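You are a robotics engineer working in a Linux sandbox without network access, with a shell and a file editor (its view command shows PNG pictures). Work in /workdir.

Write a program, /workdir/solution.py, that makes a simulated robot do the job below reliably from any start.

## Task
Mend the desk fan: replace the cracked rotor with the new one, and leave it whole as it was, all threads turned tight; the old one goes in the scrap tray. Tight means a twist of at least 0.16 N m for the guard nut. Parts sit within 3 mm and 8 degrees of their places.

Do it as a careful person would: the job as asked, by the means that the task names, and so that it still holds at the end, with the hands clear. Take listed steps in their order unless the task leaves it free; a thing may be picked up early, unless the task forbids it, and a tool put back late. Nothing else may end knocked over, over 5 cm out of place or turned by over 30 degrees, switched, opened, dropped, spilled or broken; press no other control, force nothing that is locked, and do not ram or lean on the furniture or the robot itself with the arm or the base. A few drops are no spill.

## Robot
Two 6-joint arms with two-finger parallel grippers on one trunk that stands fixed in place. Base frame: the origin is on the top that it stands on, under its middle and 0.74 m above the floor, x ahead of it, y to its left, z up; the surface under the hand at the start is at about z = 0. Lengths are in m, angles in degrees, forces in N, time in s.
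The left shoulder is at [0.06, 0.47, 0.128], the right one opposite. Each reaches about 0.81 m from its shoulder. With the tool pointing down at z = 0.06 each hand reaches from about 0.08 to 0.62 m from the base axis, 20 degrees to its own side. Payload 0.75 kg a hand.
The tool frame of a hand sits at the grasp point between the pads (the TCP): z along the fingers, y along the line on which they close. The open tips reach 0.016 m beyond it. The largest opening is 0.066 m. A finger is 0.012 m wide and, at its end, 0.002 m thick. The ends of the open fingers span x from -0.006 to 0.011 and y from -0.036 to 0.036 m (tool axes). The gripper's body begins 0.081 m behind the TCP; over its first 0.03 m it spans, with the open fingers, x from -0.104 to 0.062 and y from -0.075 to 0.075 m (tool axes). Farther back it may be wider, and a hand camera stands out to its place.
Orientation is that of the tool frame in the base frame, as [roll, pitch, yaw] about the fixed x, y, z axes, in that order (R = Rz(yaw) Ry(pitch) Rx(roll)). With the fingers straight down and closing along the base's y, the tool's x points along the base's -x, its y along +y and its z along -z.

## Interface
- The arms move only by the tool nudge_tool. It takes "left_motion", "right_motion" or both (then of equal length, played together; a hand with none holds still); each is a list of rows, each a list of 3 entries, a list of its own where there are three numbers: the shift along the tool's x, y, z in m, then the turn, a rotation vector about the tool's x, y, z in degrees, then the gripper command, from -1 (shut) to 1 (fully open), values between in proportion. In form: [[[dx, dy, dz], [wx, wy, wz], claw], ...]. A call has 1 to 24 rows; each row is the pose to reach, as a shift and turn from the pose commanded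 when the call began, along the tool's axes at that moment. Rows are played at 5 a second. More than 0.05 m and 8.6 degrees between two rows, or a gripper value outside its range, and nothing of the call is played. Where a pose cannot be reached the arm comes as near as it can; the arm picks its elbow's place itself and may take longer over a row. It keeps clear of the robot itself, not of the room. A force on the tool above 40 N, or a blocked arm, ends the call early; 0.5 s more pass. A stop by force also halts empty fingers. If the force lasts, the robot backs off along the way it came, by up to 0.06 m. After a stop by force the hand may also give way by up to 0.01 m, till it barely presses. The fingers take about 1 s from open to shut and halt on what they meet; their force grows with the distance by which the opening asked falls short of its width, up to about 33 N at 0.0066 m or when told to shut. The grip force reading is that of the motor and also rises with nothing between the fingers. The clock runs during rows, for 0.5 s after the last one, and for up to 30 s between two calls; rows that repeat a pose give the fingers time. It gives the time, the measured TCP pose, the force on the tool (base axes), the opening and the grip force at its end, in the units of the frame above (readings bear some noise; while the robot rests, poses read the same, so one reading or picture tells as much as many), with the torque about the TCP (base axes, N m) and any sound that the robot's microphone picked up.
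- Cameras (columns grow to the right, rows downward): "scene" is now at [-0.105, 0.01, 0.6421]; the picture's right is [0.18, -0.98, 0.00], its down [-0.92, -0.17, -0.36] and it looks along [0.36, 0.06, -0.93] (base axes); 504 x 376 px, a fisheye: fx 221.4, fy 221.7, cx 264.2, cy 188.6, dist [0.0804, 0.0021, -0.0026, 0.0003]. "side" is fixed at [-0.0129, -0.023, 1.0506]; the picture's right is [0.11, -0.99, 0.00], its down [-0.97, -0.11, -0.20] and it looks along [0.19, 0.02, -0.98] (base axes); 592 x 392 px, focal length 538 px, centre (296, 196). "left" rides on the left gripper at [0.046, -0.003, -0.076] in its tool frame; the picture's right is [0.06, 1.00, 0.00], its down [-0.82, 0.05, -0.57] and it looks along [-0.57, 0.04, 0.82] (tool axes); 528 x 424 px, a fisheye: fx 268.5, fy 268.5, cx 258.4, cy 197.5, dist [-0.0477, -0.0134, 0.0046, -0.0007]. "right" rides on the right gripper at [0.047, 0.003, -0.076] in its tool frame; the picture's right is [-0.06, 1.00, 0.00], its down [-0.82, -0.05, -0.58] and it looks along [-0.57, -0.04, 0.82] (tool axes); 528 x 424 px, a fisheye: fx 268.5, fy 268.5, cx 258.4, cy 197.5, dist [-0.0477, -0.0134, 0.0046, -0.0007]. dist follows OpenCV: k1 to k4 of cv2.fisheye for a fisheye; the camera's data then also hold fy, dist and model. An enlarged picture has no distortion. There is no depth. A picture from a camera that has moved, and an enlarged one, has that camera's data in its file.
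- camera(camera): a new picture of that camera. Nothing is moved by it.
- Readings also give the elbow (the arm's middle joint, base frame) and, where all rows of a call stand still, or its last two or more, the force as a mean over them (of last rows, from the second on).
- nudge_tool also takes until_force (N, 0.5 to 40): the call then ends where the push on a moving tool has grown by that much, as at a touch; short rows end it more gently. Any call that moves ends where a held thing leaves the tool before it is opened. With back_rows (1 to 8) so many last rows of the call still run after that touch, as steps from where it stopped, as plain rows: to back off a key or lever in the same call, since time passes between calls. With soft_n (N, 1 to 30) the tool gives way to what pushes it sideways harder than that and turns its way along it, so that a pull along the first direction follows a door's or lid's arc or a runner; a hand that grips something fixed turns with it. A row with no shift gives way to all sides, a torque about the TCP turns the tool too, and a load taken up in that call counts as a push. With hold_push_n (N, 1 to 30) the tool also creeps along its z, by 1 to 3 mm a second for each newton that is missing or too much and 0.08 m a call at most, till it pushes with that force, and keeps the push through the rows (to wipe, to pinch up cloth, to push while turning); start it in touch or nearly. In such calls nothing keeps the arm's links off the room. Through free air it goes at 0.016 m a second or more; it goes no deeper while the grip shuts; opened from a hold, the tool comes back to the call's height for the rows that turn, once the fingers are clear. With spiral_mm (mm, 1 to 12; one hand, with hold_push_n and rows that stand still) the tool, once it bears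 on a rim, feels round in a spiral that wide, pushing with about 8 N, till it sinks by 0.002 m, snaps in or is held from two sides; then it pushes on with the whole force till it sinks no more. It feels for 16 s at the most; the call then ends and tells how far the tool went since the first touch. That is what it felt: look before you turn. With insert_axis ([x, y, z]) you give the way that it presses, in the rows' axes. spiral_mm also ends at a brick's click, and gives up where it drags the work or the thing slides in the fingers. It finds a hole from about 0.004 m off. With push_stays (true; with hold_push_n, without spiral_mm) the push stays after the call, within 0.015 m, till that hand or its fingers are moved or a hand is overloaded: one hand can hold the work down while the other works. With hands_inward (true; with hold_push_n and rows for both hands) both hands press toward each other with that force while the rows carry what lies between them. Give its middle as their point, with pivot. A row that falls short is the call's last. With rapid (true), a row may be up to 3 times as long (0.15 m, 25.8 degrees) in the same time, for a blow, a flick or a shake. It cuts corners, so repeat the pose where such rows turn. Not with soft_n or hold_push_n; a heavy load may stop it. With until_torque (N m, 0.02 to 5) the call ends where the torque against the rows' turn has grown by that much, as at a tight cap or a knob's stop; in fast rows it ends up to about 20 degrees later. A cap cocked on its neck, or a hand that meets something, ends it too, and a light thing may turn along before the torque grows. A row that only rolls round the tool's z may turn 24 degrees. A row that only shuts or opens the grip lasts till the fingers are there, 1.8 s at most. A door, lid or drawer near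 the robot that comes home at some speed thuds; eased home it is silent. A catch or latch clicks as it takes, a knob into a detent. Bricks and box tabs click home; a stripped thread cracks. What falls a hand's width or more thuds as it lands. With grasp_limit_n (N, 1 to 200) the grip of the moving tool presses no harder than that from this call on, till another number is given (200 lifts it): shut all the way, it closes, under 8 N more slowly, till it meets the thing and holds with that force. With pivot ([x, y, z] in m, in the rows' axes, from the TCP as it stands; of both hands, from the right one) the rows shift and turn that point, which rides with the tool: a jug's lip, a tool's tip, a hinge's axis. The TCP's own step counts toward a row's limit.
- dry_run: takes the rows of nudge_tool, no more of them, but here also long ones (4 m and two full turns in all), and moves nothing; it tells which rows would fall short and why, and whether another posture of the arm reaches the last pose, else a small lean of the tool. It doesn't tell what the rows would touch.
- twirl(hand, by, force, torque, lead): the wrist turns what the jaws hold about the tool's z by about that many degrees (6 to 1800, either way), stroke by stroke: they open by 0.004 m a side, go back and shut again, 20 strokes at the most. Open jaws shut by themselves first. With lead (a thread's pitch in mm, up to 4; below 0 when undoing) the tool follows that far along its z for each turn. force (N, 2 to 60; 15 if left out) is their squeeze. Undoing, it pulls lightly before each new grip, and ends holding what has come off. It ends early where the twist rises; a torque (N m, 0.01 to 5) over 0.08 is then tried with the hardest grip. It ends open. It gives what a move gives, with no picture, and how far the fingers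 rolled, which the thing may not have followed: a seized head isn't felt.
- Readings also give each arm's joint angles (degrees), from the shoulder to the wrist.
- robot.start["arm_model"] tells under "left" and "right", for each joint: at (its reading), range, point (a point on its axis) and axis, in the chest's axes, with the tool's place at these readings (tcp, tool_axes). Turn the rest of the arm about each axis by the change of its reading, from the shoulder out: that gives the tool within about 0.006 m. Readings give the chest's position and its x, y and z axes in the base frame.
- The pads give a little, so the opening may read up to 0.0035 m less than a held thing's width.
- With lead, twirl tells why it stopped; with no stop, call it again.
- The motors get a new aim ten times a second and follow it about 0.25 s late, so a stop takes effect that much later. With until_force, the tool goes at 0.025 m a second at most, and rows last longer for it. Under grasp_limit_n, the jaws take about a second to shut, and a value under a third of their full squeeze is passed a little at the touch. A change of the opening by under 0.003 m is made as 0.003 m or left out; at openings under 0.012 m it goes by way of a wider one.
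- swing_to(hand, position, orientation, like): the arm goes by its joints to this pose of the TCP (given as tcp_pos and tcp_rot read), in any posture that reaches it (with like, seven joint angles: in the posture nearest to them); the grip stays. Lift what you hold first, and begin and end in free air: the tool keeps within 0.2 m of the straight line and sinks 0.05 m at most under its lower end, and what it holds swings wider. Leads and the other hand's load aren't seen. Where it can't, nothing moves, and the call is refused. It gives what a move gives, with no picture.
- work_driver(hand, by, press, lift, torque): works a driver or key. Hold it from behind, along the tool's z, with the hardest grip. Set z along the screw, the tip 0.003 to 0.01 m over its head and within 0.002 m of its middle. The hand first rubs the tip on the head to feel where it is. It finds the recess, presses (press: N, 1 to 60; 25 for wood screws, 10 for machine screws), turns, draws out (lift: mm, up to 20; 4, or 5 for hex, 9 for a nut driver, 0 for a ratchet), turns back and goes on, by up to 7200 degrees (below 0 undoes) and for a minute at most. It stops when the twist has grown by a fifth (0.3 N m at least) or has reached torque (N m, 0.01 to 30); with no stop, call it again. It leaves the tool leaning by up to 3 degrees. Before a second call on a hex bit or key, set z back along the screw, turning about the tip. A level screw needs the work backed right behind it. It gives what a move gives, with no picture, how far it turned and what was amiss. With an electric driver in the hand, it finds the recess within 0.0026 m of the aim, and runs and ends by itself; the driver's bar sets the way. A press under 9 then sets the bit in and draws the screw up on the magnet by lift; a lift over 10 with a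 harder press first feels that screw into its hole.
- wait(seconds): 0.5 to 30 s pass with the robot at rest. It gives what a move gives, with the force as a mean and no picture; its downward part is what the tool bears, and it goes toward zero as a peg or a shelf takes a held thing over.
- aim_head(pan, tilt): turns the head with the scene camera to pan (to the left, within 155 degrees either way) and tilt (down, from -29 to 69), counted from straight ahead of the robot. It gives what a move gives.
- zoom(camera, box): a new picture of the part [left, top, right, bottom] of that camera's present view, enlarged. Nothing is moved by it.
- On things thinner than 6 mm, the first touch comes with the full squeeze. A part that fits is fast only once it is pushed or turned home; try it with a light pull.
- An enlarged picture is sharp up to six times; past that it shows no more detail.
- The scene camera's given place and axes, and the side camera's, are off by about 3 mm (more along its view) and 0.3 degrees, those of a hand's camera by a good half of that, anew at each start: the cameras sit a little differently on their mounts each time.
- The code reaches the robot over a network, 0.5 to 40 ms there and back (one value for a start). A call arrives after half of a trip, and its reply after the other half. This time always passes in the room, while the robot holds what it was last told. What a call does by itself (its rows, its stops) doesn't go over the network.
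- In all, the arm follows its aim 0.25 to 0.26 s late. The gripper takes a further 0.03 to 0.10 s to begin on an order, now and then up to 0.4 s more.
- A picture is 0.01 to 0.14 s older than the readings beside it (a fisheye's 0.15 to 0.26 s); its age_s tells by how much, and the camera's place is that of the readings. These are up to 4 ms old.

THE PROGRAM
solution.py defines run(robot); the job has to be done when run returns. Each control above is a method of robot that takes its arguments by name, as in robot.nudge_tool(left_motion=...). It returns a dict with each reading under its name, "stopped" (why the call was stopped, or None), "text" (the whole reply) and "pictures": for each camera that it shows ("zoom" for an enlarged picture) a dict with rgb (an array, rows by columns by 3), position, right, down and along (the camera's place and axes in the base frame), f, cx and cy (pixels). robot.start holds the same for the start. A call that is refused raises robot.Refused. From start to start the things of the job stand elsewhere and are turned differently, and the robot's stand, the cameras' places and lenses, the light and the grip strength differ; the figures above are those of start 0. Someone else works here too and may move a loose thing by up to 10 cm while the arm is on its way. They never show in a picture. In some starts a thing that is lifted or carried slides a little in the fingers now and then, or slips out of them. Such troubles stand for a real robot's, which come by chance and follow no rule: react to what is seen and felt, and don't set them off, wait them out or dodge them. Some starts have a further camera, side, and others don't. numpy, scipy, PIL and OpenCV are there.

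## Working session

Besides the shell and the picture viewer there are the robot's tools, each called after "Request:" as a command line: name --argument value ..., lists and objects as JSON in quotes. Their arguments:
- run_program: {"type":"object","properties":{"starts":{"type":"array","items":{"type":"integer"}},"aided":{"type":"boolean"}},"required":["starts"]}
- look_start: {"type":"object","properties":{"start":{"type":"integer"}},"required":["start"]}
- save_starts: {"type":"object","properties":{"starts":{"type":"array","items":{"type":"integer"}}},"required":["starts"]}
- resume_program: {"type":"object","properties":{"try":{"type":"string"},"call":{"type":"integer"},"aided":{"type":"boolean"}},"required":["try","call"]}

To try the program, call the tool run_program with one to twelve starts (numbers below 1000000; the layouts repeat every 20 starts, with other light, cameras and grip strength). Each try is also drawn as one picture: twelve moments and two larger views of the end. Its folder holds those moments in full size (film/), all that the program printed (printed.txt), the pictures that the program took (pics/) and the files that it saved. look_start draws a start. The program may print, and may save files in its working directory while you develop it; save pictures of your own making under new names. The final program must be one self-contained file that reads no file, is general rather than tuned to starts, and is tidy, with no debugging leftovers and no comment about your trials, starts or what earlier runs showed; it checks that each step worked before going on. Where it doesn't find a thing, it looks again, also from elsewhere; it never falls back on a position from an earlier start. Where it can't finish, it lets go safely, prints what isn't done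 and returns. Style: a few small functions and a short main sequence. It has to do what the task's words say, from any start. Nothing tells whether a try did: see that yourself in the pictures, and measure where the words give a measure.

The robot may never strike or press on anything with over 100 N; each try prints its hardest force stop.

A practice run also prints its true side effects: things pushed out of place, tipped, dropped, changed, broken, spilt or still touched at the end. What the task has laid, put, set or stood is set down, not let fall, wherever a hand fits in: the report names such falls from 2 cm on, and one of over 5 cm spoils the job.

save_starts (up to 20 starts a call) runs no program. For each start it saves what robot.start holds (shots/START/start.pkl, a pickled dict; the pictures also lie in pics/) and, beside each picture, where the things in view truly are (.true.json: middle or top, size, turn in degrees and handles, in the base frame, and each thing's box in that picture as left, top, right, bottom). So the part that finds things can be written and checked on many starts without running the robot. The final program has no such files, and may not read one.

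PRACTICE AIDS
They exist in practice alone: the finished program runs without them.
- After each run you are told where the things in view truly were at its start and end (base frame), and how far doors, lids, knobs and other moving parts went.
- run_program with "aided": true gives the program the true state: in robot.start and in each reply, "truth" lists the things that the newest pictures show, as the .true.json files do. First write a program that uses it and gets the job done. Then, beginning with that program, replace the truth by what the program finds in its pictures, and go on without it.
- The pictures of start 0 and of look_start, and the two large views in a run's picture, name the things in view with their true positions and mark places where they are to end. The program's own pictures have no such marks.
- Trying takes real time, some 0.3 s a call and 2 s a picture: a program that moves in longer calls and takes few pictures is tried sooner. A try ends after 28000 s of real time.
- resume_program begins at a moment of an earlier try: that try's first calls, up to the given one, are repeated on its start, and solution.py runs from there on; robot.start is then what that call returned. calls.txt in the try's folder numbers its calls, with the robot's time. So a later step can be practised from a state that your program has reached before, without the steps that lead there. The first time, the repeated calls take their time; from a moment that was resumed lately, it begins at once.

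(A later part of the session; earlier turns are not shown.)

View /tmp/all_scene.png

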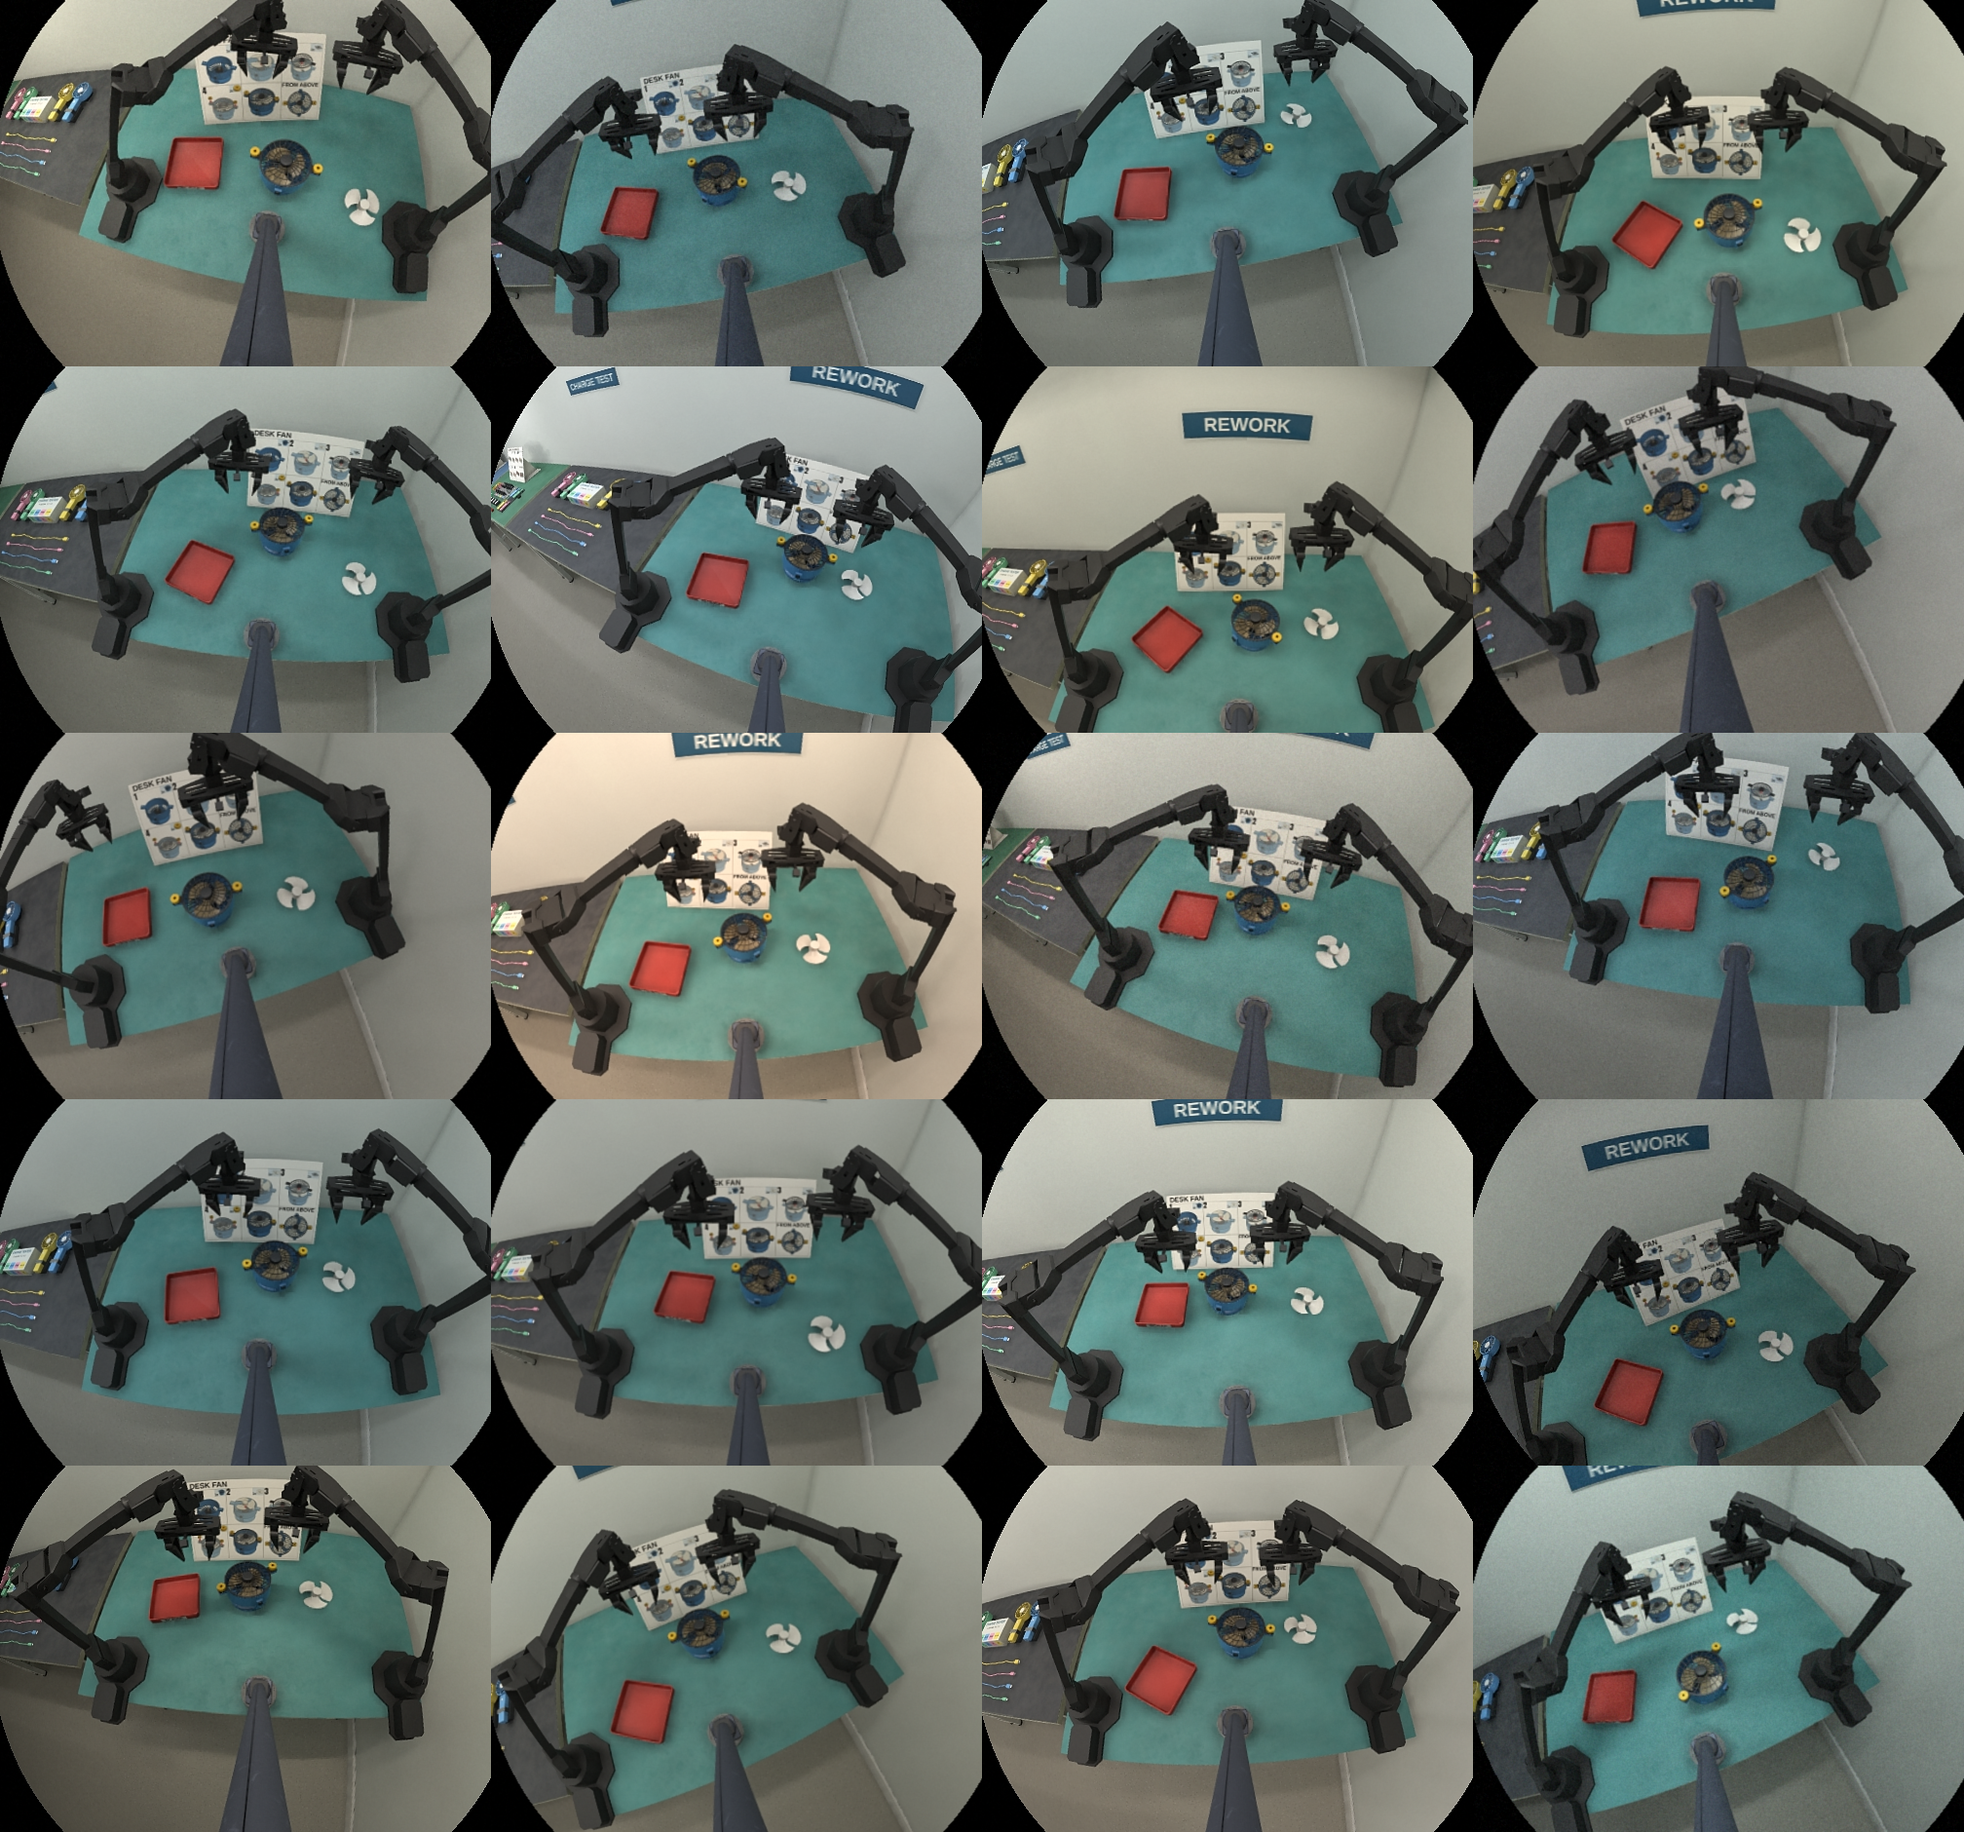

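```bash
mkdir -p /workdir/dev; cd /workdir; cat > dev/base.py <<'EOF'
import numpy as np, cv2
from scipy.spatial.transform import Rotation as Rot

def rpy(r): return Rot.from_euler('xyz', r, degrees=True).as_matrix()
def down(yaw, tilt=0.0):
    return (Rot.from_euler('z', yaw, degrees=True) * Rot.from_euler('y', 180 + tilt, degrees=True)).as_matrix()
def project(pic, P):
    P = np.atleast_2d(P) - pic['position']
    x, y, z = P @ pic['right'], P @ pic['down'], P @ pic['along']
    if pic.get('model') == 'fisheye':
        r = np.hypot(x, y) + 1e-12
        t = np.arctan2(r, z); k = pic['dist']
        d = t * (1 + k[0]*t**2 + k[1]*t**4 + k[2]*t**6 + k[3]*t**8) / r
    else:
        d = 1 / z
    return np.stack([pic['cx'] + pic['f']*x*d, pic['cy'] + pic.get('fy', pic['f'])*y*d], -1)
class Arm:
    def __init__(s, robot, side):
        s.robot, s.side = robot, side
        s.last = robot.start
        s.p = np.array(robot.start[side + '_tcp_pos']); s.R = rpy(robot.start[side + '_tcp_rot']); s.claw = 1.0
    def pos(s): return np.array(s.last[s.side + '_tcp_pos'])
    def rot(s): return rpy(s.last[s.side + '_tcp_rot'])
    def move(s, p=None, R=None, claw=None, step=0.04, hold=0, **kw):
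        p = s.p if p is None else np.array(p, float); R = s.R if R is None else R
        claw = s.claw if claw is None else claw
        w = Rot.from_matrix(s.R.T @ R).as_rotvec(degrees=True); d = s.R.T @ (p - s.p)
        n = int(max(1, np.ceil(np.linalg.norm(d)/step), np.ceil(np.linalg.norm(w)/8.0)))
        if n > 22:
            s.move((p + s.p)/2, s.R @ Rot.from_rotvec(w/2, degrees=True).as_matrix(), claw, step)
            return s.move(p, R, claw, step, hold, **kw)
        rows = [[list(d*i/n), list(w*i/n), claw] for i in range(1, n+1)]
        rows += [rows[-1]]*hold
        s.last = s.robot.nudge_tool(**{s.side + '_motion': rows[:24]}, **kw)
        s.p, s.R, s.claw = p, R, claw
        print(s.side, 'cmd', p.round(4), 'err', (s.pos()-p).round(4), 'rot', Rot.from_matrix(s.rot() @ R.T).as_rotvec(degrees=True).round(1), 'F', s.last[s.side+'_force'], s.last['stopped'], s.last[s.side+'_joint angles'], list(s.last.get('pictures', {})))
        return s.last
def truth(r, name):
    return [t for t in r['truth'] if t['name'] == name and 'centre' in t]
EOF
cat dev/base.py > solution.py; cat >> solution.py <<'EOF'
def zoom_at(robot, cam, pic, P, half):
    u, v = project(pic, P)[0]
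    return robot.zoom(camera=cam, box=[int(u-half), int(v-half), int(u+half), int(v+half)])
def run(robot):
    L, R = Arm(robot, 'left'), Arm(robot, 'right')
    fan = np.array(truth(robot.start, 'desk fan')[0]['centre'])
    leaf = np.array(truth(robot.start, 'leaflet')[0]['centre'])
    new = np.array(truth(robot.start, 'new rotor')[0]['centre'])
    r = L.move([0.3, 0.35, 0.3]); print(r['text']); print(r.keys())
    R.move([0.3, -0.35, 0.3])
    r = robot.aim_head(pan=0, tilt=55); print(r['text'])
    pic = robot.camera(camera='scene')['pictures']['scene']
    r = zoom_at(robot, 'scene', pic, leaf, 75); print(r['text']); print({k:(v if k!='rgb' else v.shape) for k,v in r['pictures']['zoom'].items()})
    zoom_at(robot, 'scene', pic, fan+[0,0,0.04], 45)
    zoom_at(robot, 'scene', pic, new, 30)
    R.move([fan[0], fan[1], 0.22], down(0), hold=2)
    robot.camera(camera='right')
    R.move([fan[0], fan[1], 0.16], down(0), hold=2)
    robot.camera(camera='right')
    R.move([fan[0], fan[1], 0.16], down(90), hold=2)
    robot.camera(camera='right')
    R.move([fan[0], fan[1], 0.16], down(180), hold=2)
    robot.camera(camera='right')
    R.move([fan[0], fan[1], 0.16], down(90), hold=2)
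    R.move([new[0], new[1], 0.16], down(90), hold=2)
    R.move([new[0], new[1], 0.07], down(90), hold=2)
    robot.camera(camera='right')
EOF
```

```text
(no output)
```

Request:
run_program --starts '[0]' --aided true

```text
start 0: the program ran to its end; ended at 22 s after 19 calls; force stops 0; side effects: none; picture: runs/002_start0/film.png
truly, at the start (base frame, m): desk fan middle [0.182, -0.021, 0.053], turned -96.0 degrees; fan guard middle [0.182, -0.021, 0.104], turned -96.0 degrees; new rotor middle [0.123, -0.294, 0.014], turned -73.0 degrees; guard nut middle [0.192, 0.068, 0.106], turned -96.0 degrees; guard nut middle [0.172, -0.111, 0.106], turned -96.0 degrees; cracked rotor middle [0.181, -0.023, 0.078], turned -96.0 degrees; scrap tray top [0.172, 0.269, 0.004], turned -82.0 degrees; leaflet middle [0.475, 0.102, 0.133], turned -76.0 degrees; scrap tray middle [0.172, 0.269, 0.015], turned -82.0 degrees
truly, at the end (base frame, m): desk fan middle [0.182, -0.021, 0.053], turned -96.0 degrees; fan guard middle [0.182, -0.021, 0.104], turned -96.0 degrees; new rotor middle [0.123, -0.294, 0.014], turned -73.0 degrees; guard nut middle [0.192, 0.068, 0.106], turned -96.0 degrees; guard nut middle [0.172, -0.111, 0.106], turned -96.0 degrees; cracked rotor middle [0.181, -0.023, 0.078], turned -96.0 degrees; scrap tray top [0.172, 0.269, 0.004], turned -82.0 degrees; scrap tray middle [0.172, 0.269, 0.015], turned -82.0 degrees; leaflet middle [0.475, 0.102, 0.133], turned -76.0 degrees
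 turn about the tool's z of", 'chest position', 'chest axes', 'head pan, tilt', 'truth', 'pictures'])
right cmd [ 0.3  -0.35  0.3 ] err [ 0.0046  0.0024 -0.0017] rot [0.2 0.1 0.1] F [10.2, 5.8, 6.2] None [26.5, -14.5, 0.0, 92.0, 0.2, 103.1, 26.3] []
time_s: 4.6
left_tcp_pos: [0.3017, 0.3493, 0.2981]
left_tcp_rot: [179.8, -0.7, -179.9]
left_force: [9.3, -5.5, 4.4]
left_wrist_torque: [-0.1, -0.34, 0.05]
left_opening: 0.066
left_finger_force: 0.1
left_joint angles: [26.4, -15.1, 0.0, 92.6, 0.2, 103.2, 26.4]
left_elbow: [0.042, 0.479, 0.433]
right_tcp_pos: [0.3042, -0.3497, 0.2976]
right_tcp_rot: [-179.8, -0.8, -180.0]
right_force: [9.8, 5.9, 6.1]
right_wrist_torque: [0.07, -0.34, -0.06]
right_opening: 0.066
right_finger_force: 0.1
right_joint angles: [26.1, -14.6, 0.0, 92.3, 0.2, 103.1, 26.1]
right_elbow: [0.0438, -0.4779, 0.433]
chest position: [-0.0002, 0.0001, 0.1279]
chest axes: [[1.0, 0.0, 0.0], [0.0, 1.0, 0.0], [0.0, 0.0, 1.0]]
head pan, tilt: [0.0, 55.1]
2.95 times; it has an f, cx and cy of its own
{'position': array([-0.088 , -0.    ,  0.6575]), 'right': array([ 2.e-04, -1.e+00,  0.e+00]), 'down': array([-8.197e-01, -2.000e-04, -5.727e-01]), 'along': array([ 5.727e-01,  1.000e-04, -8.197e-01]), 'f': 652.7, 'cx': 358.9, 'cy': 417.9, 'age_s': 0.245, 'rgb': (504, 504, 3)}
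right cmd [ 0.182 -0.021  0.22 ] err [ 0.0019 -0.0016  0.0018] rot [ 0.  -0.4  0.1] F [-5.0, -17.9, -8.1] None [74.7, 21.6, 0.0, 61.3, -0.3, 96.9, 74.5] []
right cmd [ 0.182 -0.021  0.16 ] err [0.0026 0.0005 0.0032] rot [ 0.2 -0.5  0.1] F [2.5, 6.3, 6.0] None [74.7, 21.7, 0.0, 72.4, -0.3, 85.6, 74.6] []
right cmd [ 0.182 -0.021  0.16 ] err [0.0009 0.0003 0.0009] rot [-0.  -0.5 -0.1] F [-1.6, -1.7, 1.1] None [74.9, 21.7, 0.0, 72.8, -0.5, 85.4, -15.0] []
right cmd [ 0.182 -0.021  0.16 ] err [ 0.0009  0.     -0.0003] rot [-0.2 -0.5 -0.3] F [0.9, -0.1, 1.2] None [75.0, 21.8, 0.0, 73.0, -0.6, 85.2, -104.8] []
right cmd [ 0.182 -0.021  0.16 ] err [ 0.0007 -0.0001 -0.0003] rot [-0.2 -0.5  0.3] F [0.2, -2.5, -0.4] None [75.0, 21.8, 0.0, 73.0, -0.6, 85.3, -15.4] []
right cmd [ 0.123 -0.294  0.16 ] err [ 0.0086  0.0376 -0.0072] rot [-1.8 -0.2  0.3] F [-2.4, -4.2, -5.1] stopped in row 8 (right hand): the arm was blocked (upper arm on something outside); the commanded pose is now the measured one [72.1, -22.4, 0.0, 127.0, -0.8, 77.1, -18.0] []
right cmd [ 0.123 -0.294  0.07 ] err [ 0.0099  0.0406 -0.0003] rot [-0.5 -0.5  0.3] F [-0.7, 2.0, 6.9] None [71.9, -15.3, 0.0, 138.4, -0.7, 57.3, -18.0] []
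```

```bash
cd /workdir/runs/002_start0; ls . pics film; head -c 2500 printed.txt; cat calls.txt | cut -c1-200
```

```text
.:
calls.txt
film
film.png
pics
printed.txt
solution.py

film:
00_0s.png
01_0s.png
02_5s.png
03_5s.png
04_5s.png
05_12s.png
06_12s.png
07_19s.png
08_19s.png
09_19s.png
10_22s.png
11_22s.png

pics:
000_left.json
000_left.png
000_right.json
000_right.png
000_scene.json
000_scene.png
000_side.json
000_side.png
004_scene.json
004_scene.png
005_zoom.json
005_zoom.png
006_zoom.json
006_zoom.png
007_zoom.json
007_zoom.png
009_right.json
009_right.png
011_right.json
011_right.png
014_right.json
014_right.png
016_right.json
016_right.png
021_right.json
021_right.png
left cmd [0.3  0.35 0.3 ] err [ 0.0022 -0.0018 -0.0012] rot [-0.5  0.   0.1] F [10.0, -5.4, 6.6] None [26.6, -14.9, 0.0, 92.4, 0.1, 103.1, 26.6] []
time_s: 2.0
left_tcp_pos: [0.3022, 0.3482, 0.2988]
left_tcp_rot: [179.9, -0.5, -180.0]
left_force: [10.0, -5.4, 6.6]
left_wrist_torque: [-0.11, -0.35, 0.01]
left_opening: 0.066
left_finger_force: 0.1
left_joint angles: [26.6, -14.9, 0.0, 92.4, 0.1, 103.1, 26.6]
left_elbow: [0.042, 0.479, 0.433]
right_tcp_pos: [0.3187, -0.1564, 0.2897]
right_tcp_rot: [-179.6, -0.3, -179.9]
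right_force: [-2.9, -4.3, -5.4]
right_wrist_torque: [0.32, -0.13, 0.04]
right_opening: 0.066
right_finger_force: 0.1
right_joint angles: [50.5, 11.7, 0.0, 62.9, 0.0, 106.0, 50.4]
right_elbow: [0.1361, -0.3781, 0.41]
left joints allow a turn about the tool's z of: [200.0, -140.0]
chest position: [-0.0002, 0.0001, 0.1279]
chest axes: [[1.0, 0.0, 0.0], [0.0, 1.0, 0.0], [0.0, 0.0, 1.0]]
head pan, tilt: [10.3, 68.8]
dict_keys(['stopped', 'text', 'time_s', 'left_tcp_pos', 'left_tcp_rot', 'left_force', 'left_wrist_torque', 'left_opening', 'left_finger_force', 'left_joint angles', 'left_elbow', 'right_tcp_pos', 'right_tcp_rot', 'right_force', 'right_wrist_torque', 'right_opening', 'right_finger_force', 'right_joint angles', 'right_elbow', "left joints allow a turn about the tool's z of", 'chest position', 'chest axes', 'head pan, tilt', 'truth', 'pictures'])
right cmd [ 0.3  -0.35  0.3 ] err [ 0.0046  0.0024 -0.0017] rot [0.2 0.1 0.1] F [10.2, 5.8, 6.2] None [26.5, -14.5, 0.0, 92.0, 0.2, 103.1, 26.3] []
time_s: 4.6
left_tcp_pos: [0.3017, 0.3493, 0.2981]
left_tcp_rot: [179.8, -0.7, -179.9]
left_force: [9.3, -5.5, 4.4]
left_wrist_torque: [-0.1, -0.34, 0.05]
left_opening: 0.066
left_finger_force: 0.1
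left_joint angles: [26.4, -15.1, 0.0, 92.6, 0.2, 103.2, 26.4]
left_elbow: [0.042, 0.479, 0.433]
right_tcp_pos: [0.3042, -0.3497, 0.2976]
right_tcp_rot: [-179.8, -0.8, -180.0]
right_force: [9.8, 5.9, 6.1]
right_wrist_torque: [0.07, -0.34, -0.06]
right_opening: 0.066
right_finger_force: 0.1
right_joint angles: [26.1, -14.6, 0.0, 92.3, 0.2, 103.1, 26.1]
right_elbow: [0.0438, -0.4779, 0.433]
chest position: [-0.0002, 0.0001, 0.1279]
chest axes: [[1.0, 0.0, 0.0], [0.0, 1.0, 0.0], [0.0, 0.0, 1.0]]
head pan, tilt: [0.0, 55.1]
2.95 times; it has an f, cx and cy of its own
{'position': array([-0.088 , -0.    ,  0.6575]), 'right': array([ 2.e-04, -1.e+00,  0.e+00]), 'down': array([-8.197e-01, -2.000e-04, -5.727e-01]), 'along': array([ 5.727e-01,  1.000e-04, -8.197e-011 2.0 s nudge_tool
2 3.5 s nudge_tool
3 4.6 s aim_head
4 4.6 s camera
5 4.6 s zoom
6 4.7 s zoom
7 4.7 s zoom
8 7.4 s nudge_tool
9 7.4 s camera
10 8.7 s nudge_tool
11 8.7 s camera
12 12.0 s nudge_tool
13 12.0 s camera
14 15.4 s nudge_tool
15 15.4 s camera
16 18.7 s nudge_tool
17 20.8 s nudge_tool
18 22.3 s nudge_tool
19 22.3 s camera
```

View /workdir/runs/002_start0/film.png

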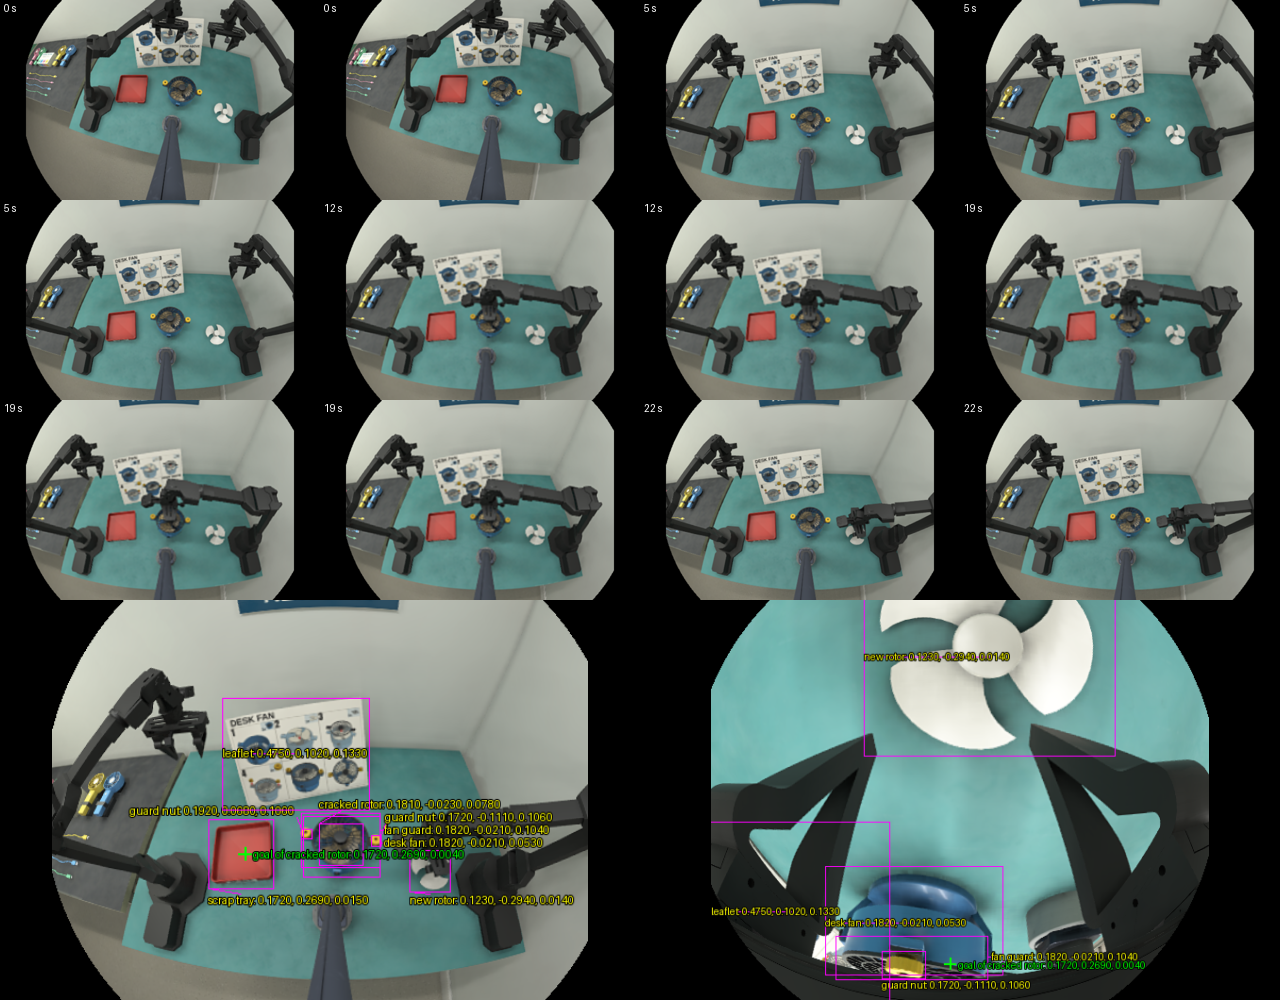

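```bash
cd /workdir; cat > dev/mont.py <<'EOF'
import sys
from PIL import Image, ImageDraw
def mont(files, out, cols=3, scale=1.0):
    ims=[Image.open(f).convert('RGB') for f in files]
    ims=[i.resize((int(i.width*scale),int(i.height*scale)),Image.LANCZOS) for i in ims]
    w=max(i.width for i in ims); h=max(i.height for i in ims)
    W=Image.new('RGB',(w*min(cols,len(ims)),h*((len(ims)+cols-1)//cols)))
    for k,(i,f) in enumerate(zip(ims,files)):
        ImageDraw.Draw(i).text((3,3),'/'.join(f.split('/')[-3:]).replace('/pics',''),fill=(255,0,255))
        W.paste(i,(w*(k%cols),h*(k//cols)))
    W.save(out)
if __name__=='__main__':
    mont(sys.argv[4:],sys.argv[1],int(sys.argv[2]),float(sys.argv[3]))
EOF
P=runs/002_start0/pics; python3 dev/mont.py /tmp/a.png 2 1.5 $P/005_zoom.png $P/006_zoom.png;  python3 dev/mont.py /tmp/b.png 2 1.5 $P/009_right.png $P/011_right.png $P/014_right.png $P/016_right.png
```

```text
(no output)
```

View /tmp/a.png

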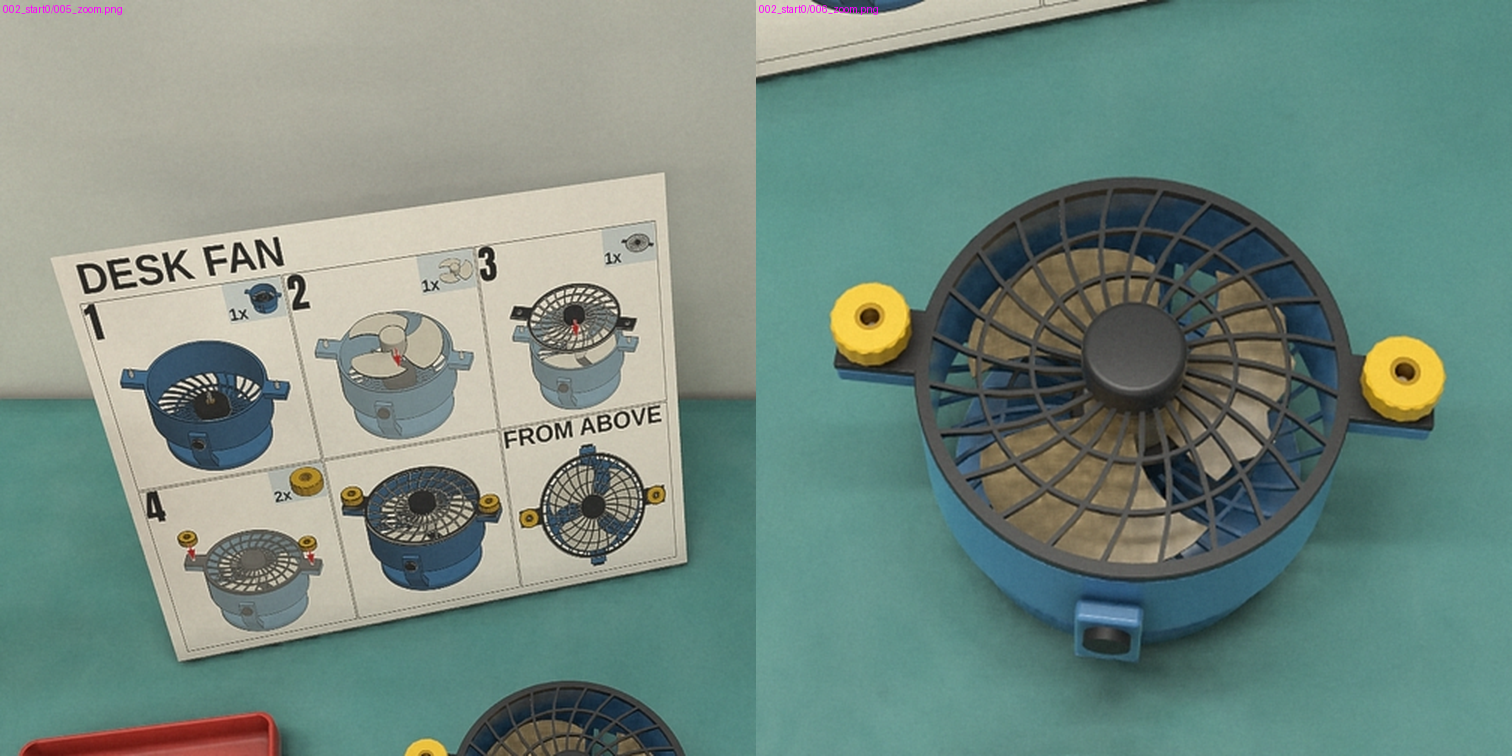

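View /tmp/b.png

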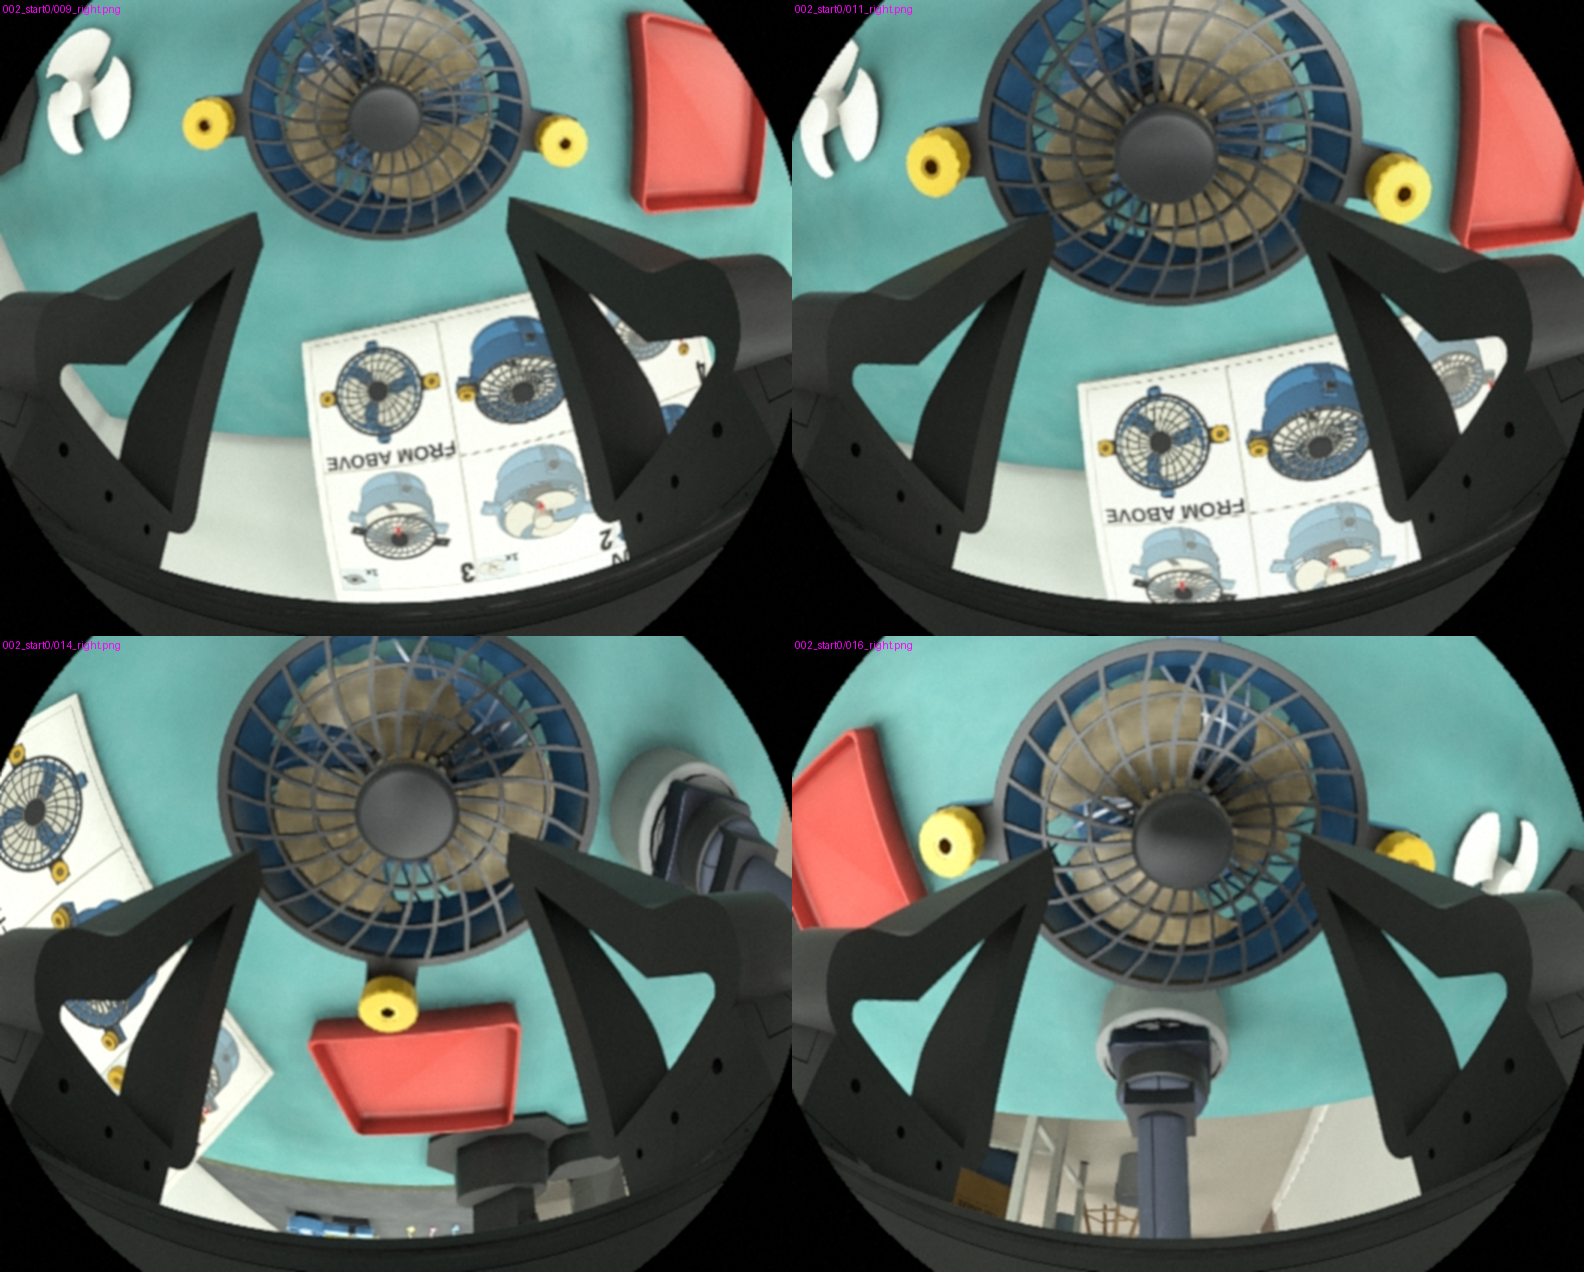

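```bash
cd /workdir; cat dev/base.py > solution.py; cat >> solution.py <<'EOF'
def zoom_at(robot, cam, pic, P, half):
    u, v = project(pic, P)[0]
    return robot.zoom(camera=cam, box=[int(u-half), int(v-half), int(u+half), int(v+half)])
def run(robot):
    L, R = Arm(robot, 'left'), Arm(robot, 'right')
    fan = np.array(truth(robot.start, 'desk fan')[0]['centre'])
    nuts = sorted([np.array(t['centre']) for t in truth(robot.start, 'guard nut')], key=lambda p: p[1])
    L.move([0.3, 0.35, 0.3])
    print(robot.dry_run(right_motion=[[[0,0,0],[0,0,0],1]])['text'])
    print(robot.dry_run(right_motion=[[[0,0,-0.9],[0,0,0],1]])['text'])
    for yaw in (0, 90):
        R.move([fan[0], fan[1], 0.18], down(yaw), hold=2)
        robot.camera(camera='right')
        robot.zoom(camera='right', box=[60,0,460,280])
    for yaw in (90, 45, 0, -45, -90):
        R.move([nuts[0][0], nuts[0][1], 0.15], down(yaw), hold=2)
        pic = robot.camera(camera='right')['pictures']['right']
        if yaw in (0, -90): zoom_at(robot, 'right', pic, nuts[0], 60)
    R.move(None, down(0))
    for d in ([.001,0,0],)*5+([-.001,0,0],)*6+([0,.001,0],)*5+([0,-.001,0],)*6+([0,0,.001],)*5:
        R.move(R.p+d, hold=1)
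    R.move([nuts[0][0], nuts[0][1], 0.15], down(0, 30), hold=2)
    pic = robot.camera(camera='right')['pictures']['right']
    R.move([nuts[0][0], nuts[0][1], 0.15], down(0, -30), hold=2)
    pic = robot.camera(camera='right')['pictures']['right']
    R.move(None, down(0), claw=-0.2, hold=4)
    pic = robot.camera(camera='right')['pictures']['right']
    R.move(None, down(0), claw=-1, hold=4)
    pic = robot.camera(camera='right')['pictures']['right']
EOF
```

```text
(no output)
```

Request:
run_program --starts '[1]' --aided true

```text
start 1: the program ran to its end; ended at 55 s after 57 calls; force stops 0; side effects: none; picture: runs/003_start1/film.png
truly, at the start (base frame, m): desk fan middle [0.292, 0.001, 0.053], turned -127.0 degrees; fan guard middle [0.292, 0.001, 0.104], turned -127.0 degrees; new rotor middle [0.252, -0.238, 0.014], turned -105.0 degrees; guard nut middle [0.346, 0.073, 0.106], turned -127.0 degrees; guard nut middle [0.237, -0.07, 0.106], turned -127.0 degrees; cracked rotor middle [0.289, 0.001, 0.078], turned -127.0 degrees; scrap tray top [0.26, 0.326, 0.004], turned -105.0 degrees; scrap tray middle [0.26, 0.326, 0.015], turned -105.0 degrees; leaflet middle [0.596, 0.017, 0.133], turned -92.0 degrees
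truly, at the end (base frame, m): desk fan middle [0.292, 0.001, 0.053], turned -127.0 degrees; fan guard middle [0.292, 0.001, 0.104], turned -127.0 degrees; new rotor middle [0.252, -0.238, 0.014], turned -105.0 degrees; guard nut middle [0.346, 0.073, 0.106], turned -127.0 degrees; guard nut middle [0.237, -0.07, 0.106], turned -127.0 degrees; cracked rotor middle [0.289, 0.001, 0.078], turned -127.0 degrees; scrap tray top [0.26, 0.326, 0.004], turned -105.0 degrees; scrap tray middle [0.26, 0.326, 0.015], turned -105.0 degrees; leaflet middle [0.596, 0.017, 0.133], turned -92.0 degrees
0.0, 82.9, -0.2, 80.5, 66.1] []
right cmd [ 0.236 -0.065  0.15 ] err [ 0.0009 -0.0018 -0.0008] rot [ 0.  -0.3  0.3] F [-3.9, -10.7, -4.8] None [66.4, 16.9, 0.0, 82.5, -0.2, 80.6, 66.1] []
right cmd [ 0.236 -0.066  0.15 ] err [ 0.0009 -0.0007 -0.0007] rot [ 0.  -0.3  0.3] F [-0.4, -0.1, -0.3] None [66.4, 16.9, 0.0, 82.5, -0.2, 80.6, 66.1] []
right cmd [ 0.236 -0.067  0.15 ] err [ 0.0007  0.     -0.0011] rot [-0.1 -0.2  0.3] F [3.7, 8.5, 4.4] None [66.4, 16.9, 0.0, 82.5, -0.2, 80.6, 66.1] []
right cmd [ 0.236 -0.068  0.15 ] err [ 0.0007  0.0009 -0.0012] rot [-0.1 -0.2  0.3] F [2.9, 7.1, 3.8] None [66.4, 16.9, 0.0, 82.6, -0.2, 80.6, 66.1] []
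right cmd [ 0.236 -0.069  0.15 ] err [ 0.0002  0.001  -0.0021] rot [-0.3 -0.2  0.3] F [3.5, 10.5, 2.7] None [66.4, 16.9, 0.0, 82.8, -0.2, 80.6, 66.1] []
right cmd [ 0.236 -0.07   0.15 ] err [-0.0003  0.0005 -0.0037] rot [-0.6 -0.   0.3] F [4.5, 11.9, 3.8] None [66.4, 16.8, 0.0, 83.2, -0.2, 80.6, 66.1] []
right cmd [ 0.236 -0.071  0.15 ] err [-0.0005  0.0006 -0.0049] rot [-0.8  0.1  0.3] F [6.1, 14.2, 1.7] None [66.4, 16.8, 0.0, 83.4, -0.2, 80.5, 66.1] []
right cmd [ 0.236 -0.071  0.151] err [-0.0005  0.0005 -0.0059] rot [-0.8  0.1  0.3] F [4.6, 10.4, 0.3] None [66.4, 16.8, 0.0, 83.4, -0.2, 80.5, 66.1] []
right cmd [ 0.236 -0.071  0.152] err [-0.0005  0.0004 -0.0067] rot [-0.8  0.1  0.3] F [-0.4, 1.6, -5.9] None [66.4, 16.8, 0.0, 83.4, -0.2, 80.5, 66.1] []
right cmd [ 0.236 -0.071  0.153] err [-0.0008  0.     -0.007 ] rot [-0.9  0.1  0.2] F [-2.2, -2.9, -7.6] None [66.4, 16.8, 0.0, 83.3, -0.2, 80.8, 66.1] []
right cmd [ 0.236 -0.071  0.154] err [-0.0005  0.0001 -0.007 ] rot [-0.9  0.1  0.2] F [-1.6, -3.3, -6.9] None [66.4, 16.7, 0.0, 83.1, -0.2, 81.0, 66.1] []
right cmd [ 0.236 -0.071  0.155] err [-0.0006 -0.0001 -0.0077] rot [-0.9  0.1  0.2] F [-0.7, 1.1, -5.7] None [66.4, 16.7, 0.0, 83.1, -0.2, 81.1, 66.1] []
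right cmd [ 0.237 -0.07   0.15 ] err [-0.0013 -0.0001  0.0026] rot [ 0.3 -0.5  0.3] F [-11.5, -13.2, -3.0] None [55.5, 26.6, 0.0, 71.7, 24.3, 98.5, 55.3] []
right cmd [ 0.237 -0.07   0.15 ] err [-0.0003 -0.0004 -0.0066] rot [-1.5 -0.  -0.3] F [4.5, 15.4, 0.3] None [79.2, 13.1, 0.0, 94.5, -31.6, 70.9, 89.2] []
right cmd [ 0.237 -0.07   0.15 ] err [-0.0011 -0.001   0.0037] rot [ 0.5 -0.7 -0.2] F [-5.3, -10.7, -3.3] None [66.4, 15.5, 0.0, 83.7, -0.4, 80.1, 66.6] []
right cmd [ 0.237 -0.07   0.15 ] err [-0.001  -0.0009  0.0034] rot [ 0.4 -0.6 -0.2] F [-5.7, -13.6, -4.1] None [66.4, 15.6, 0.0, 83.6, -0.4, 80.3, 66.6] []
```

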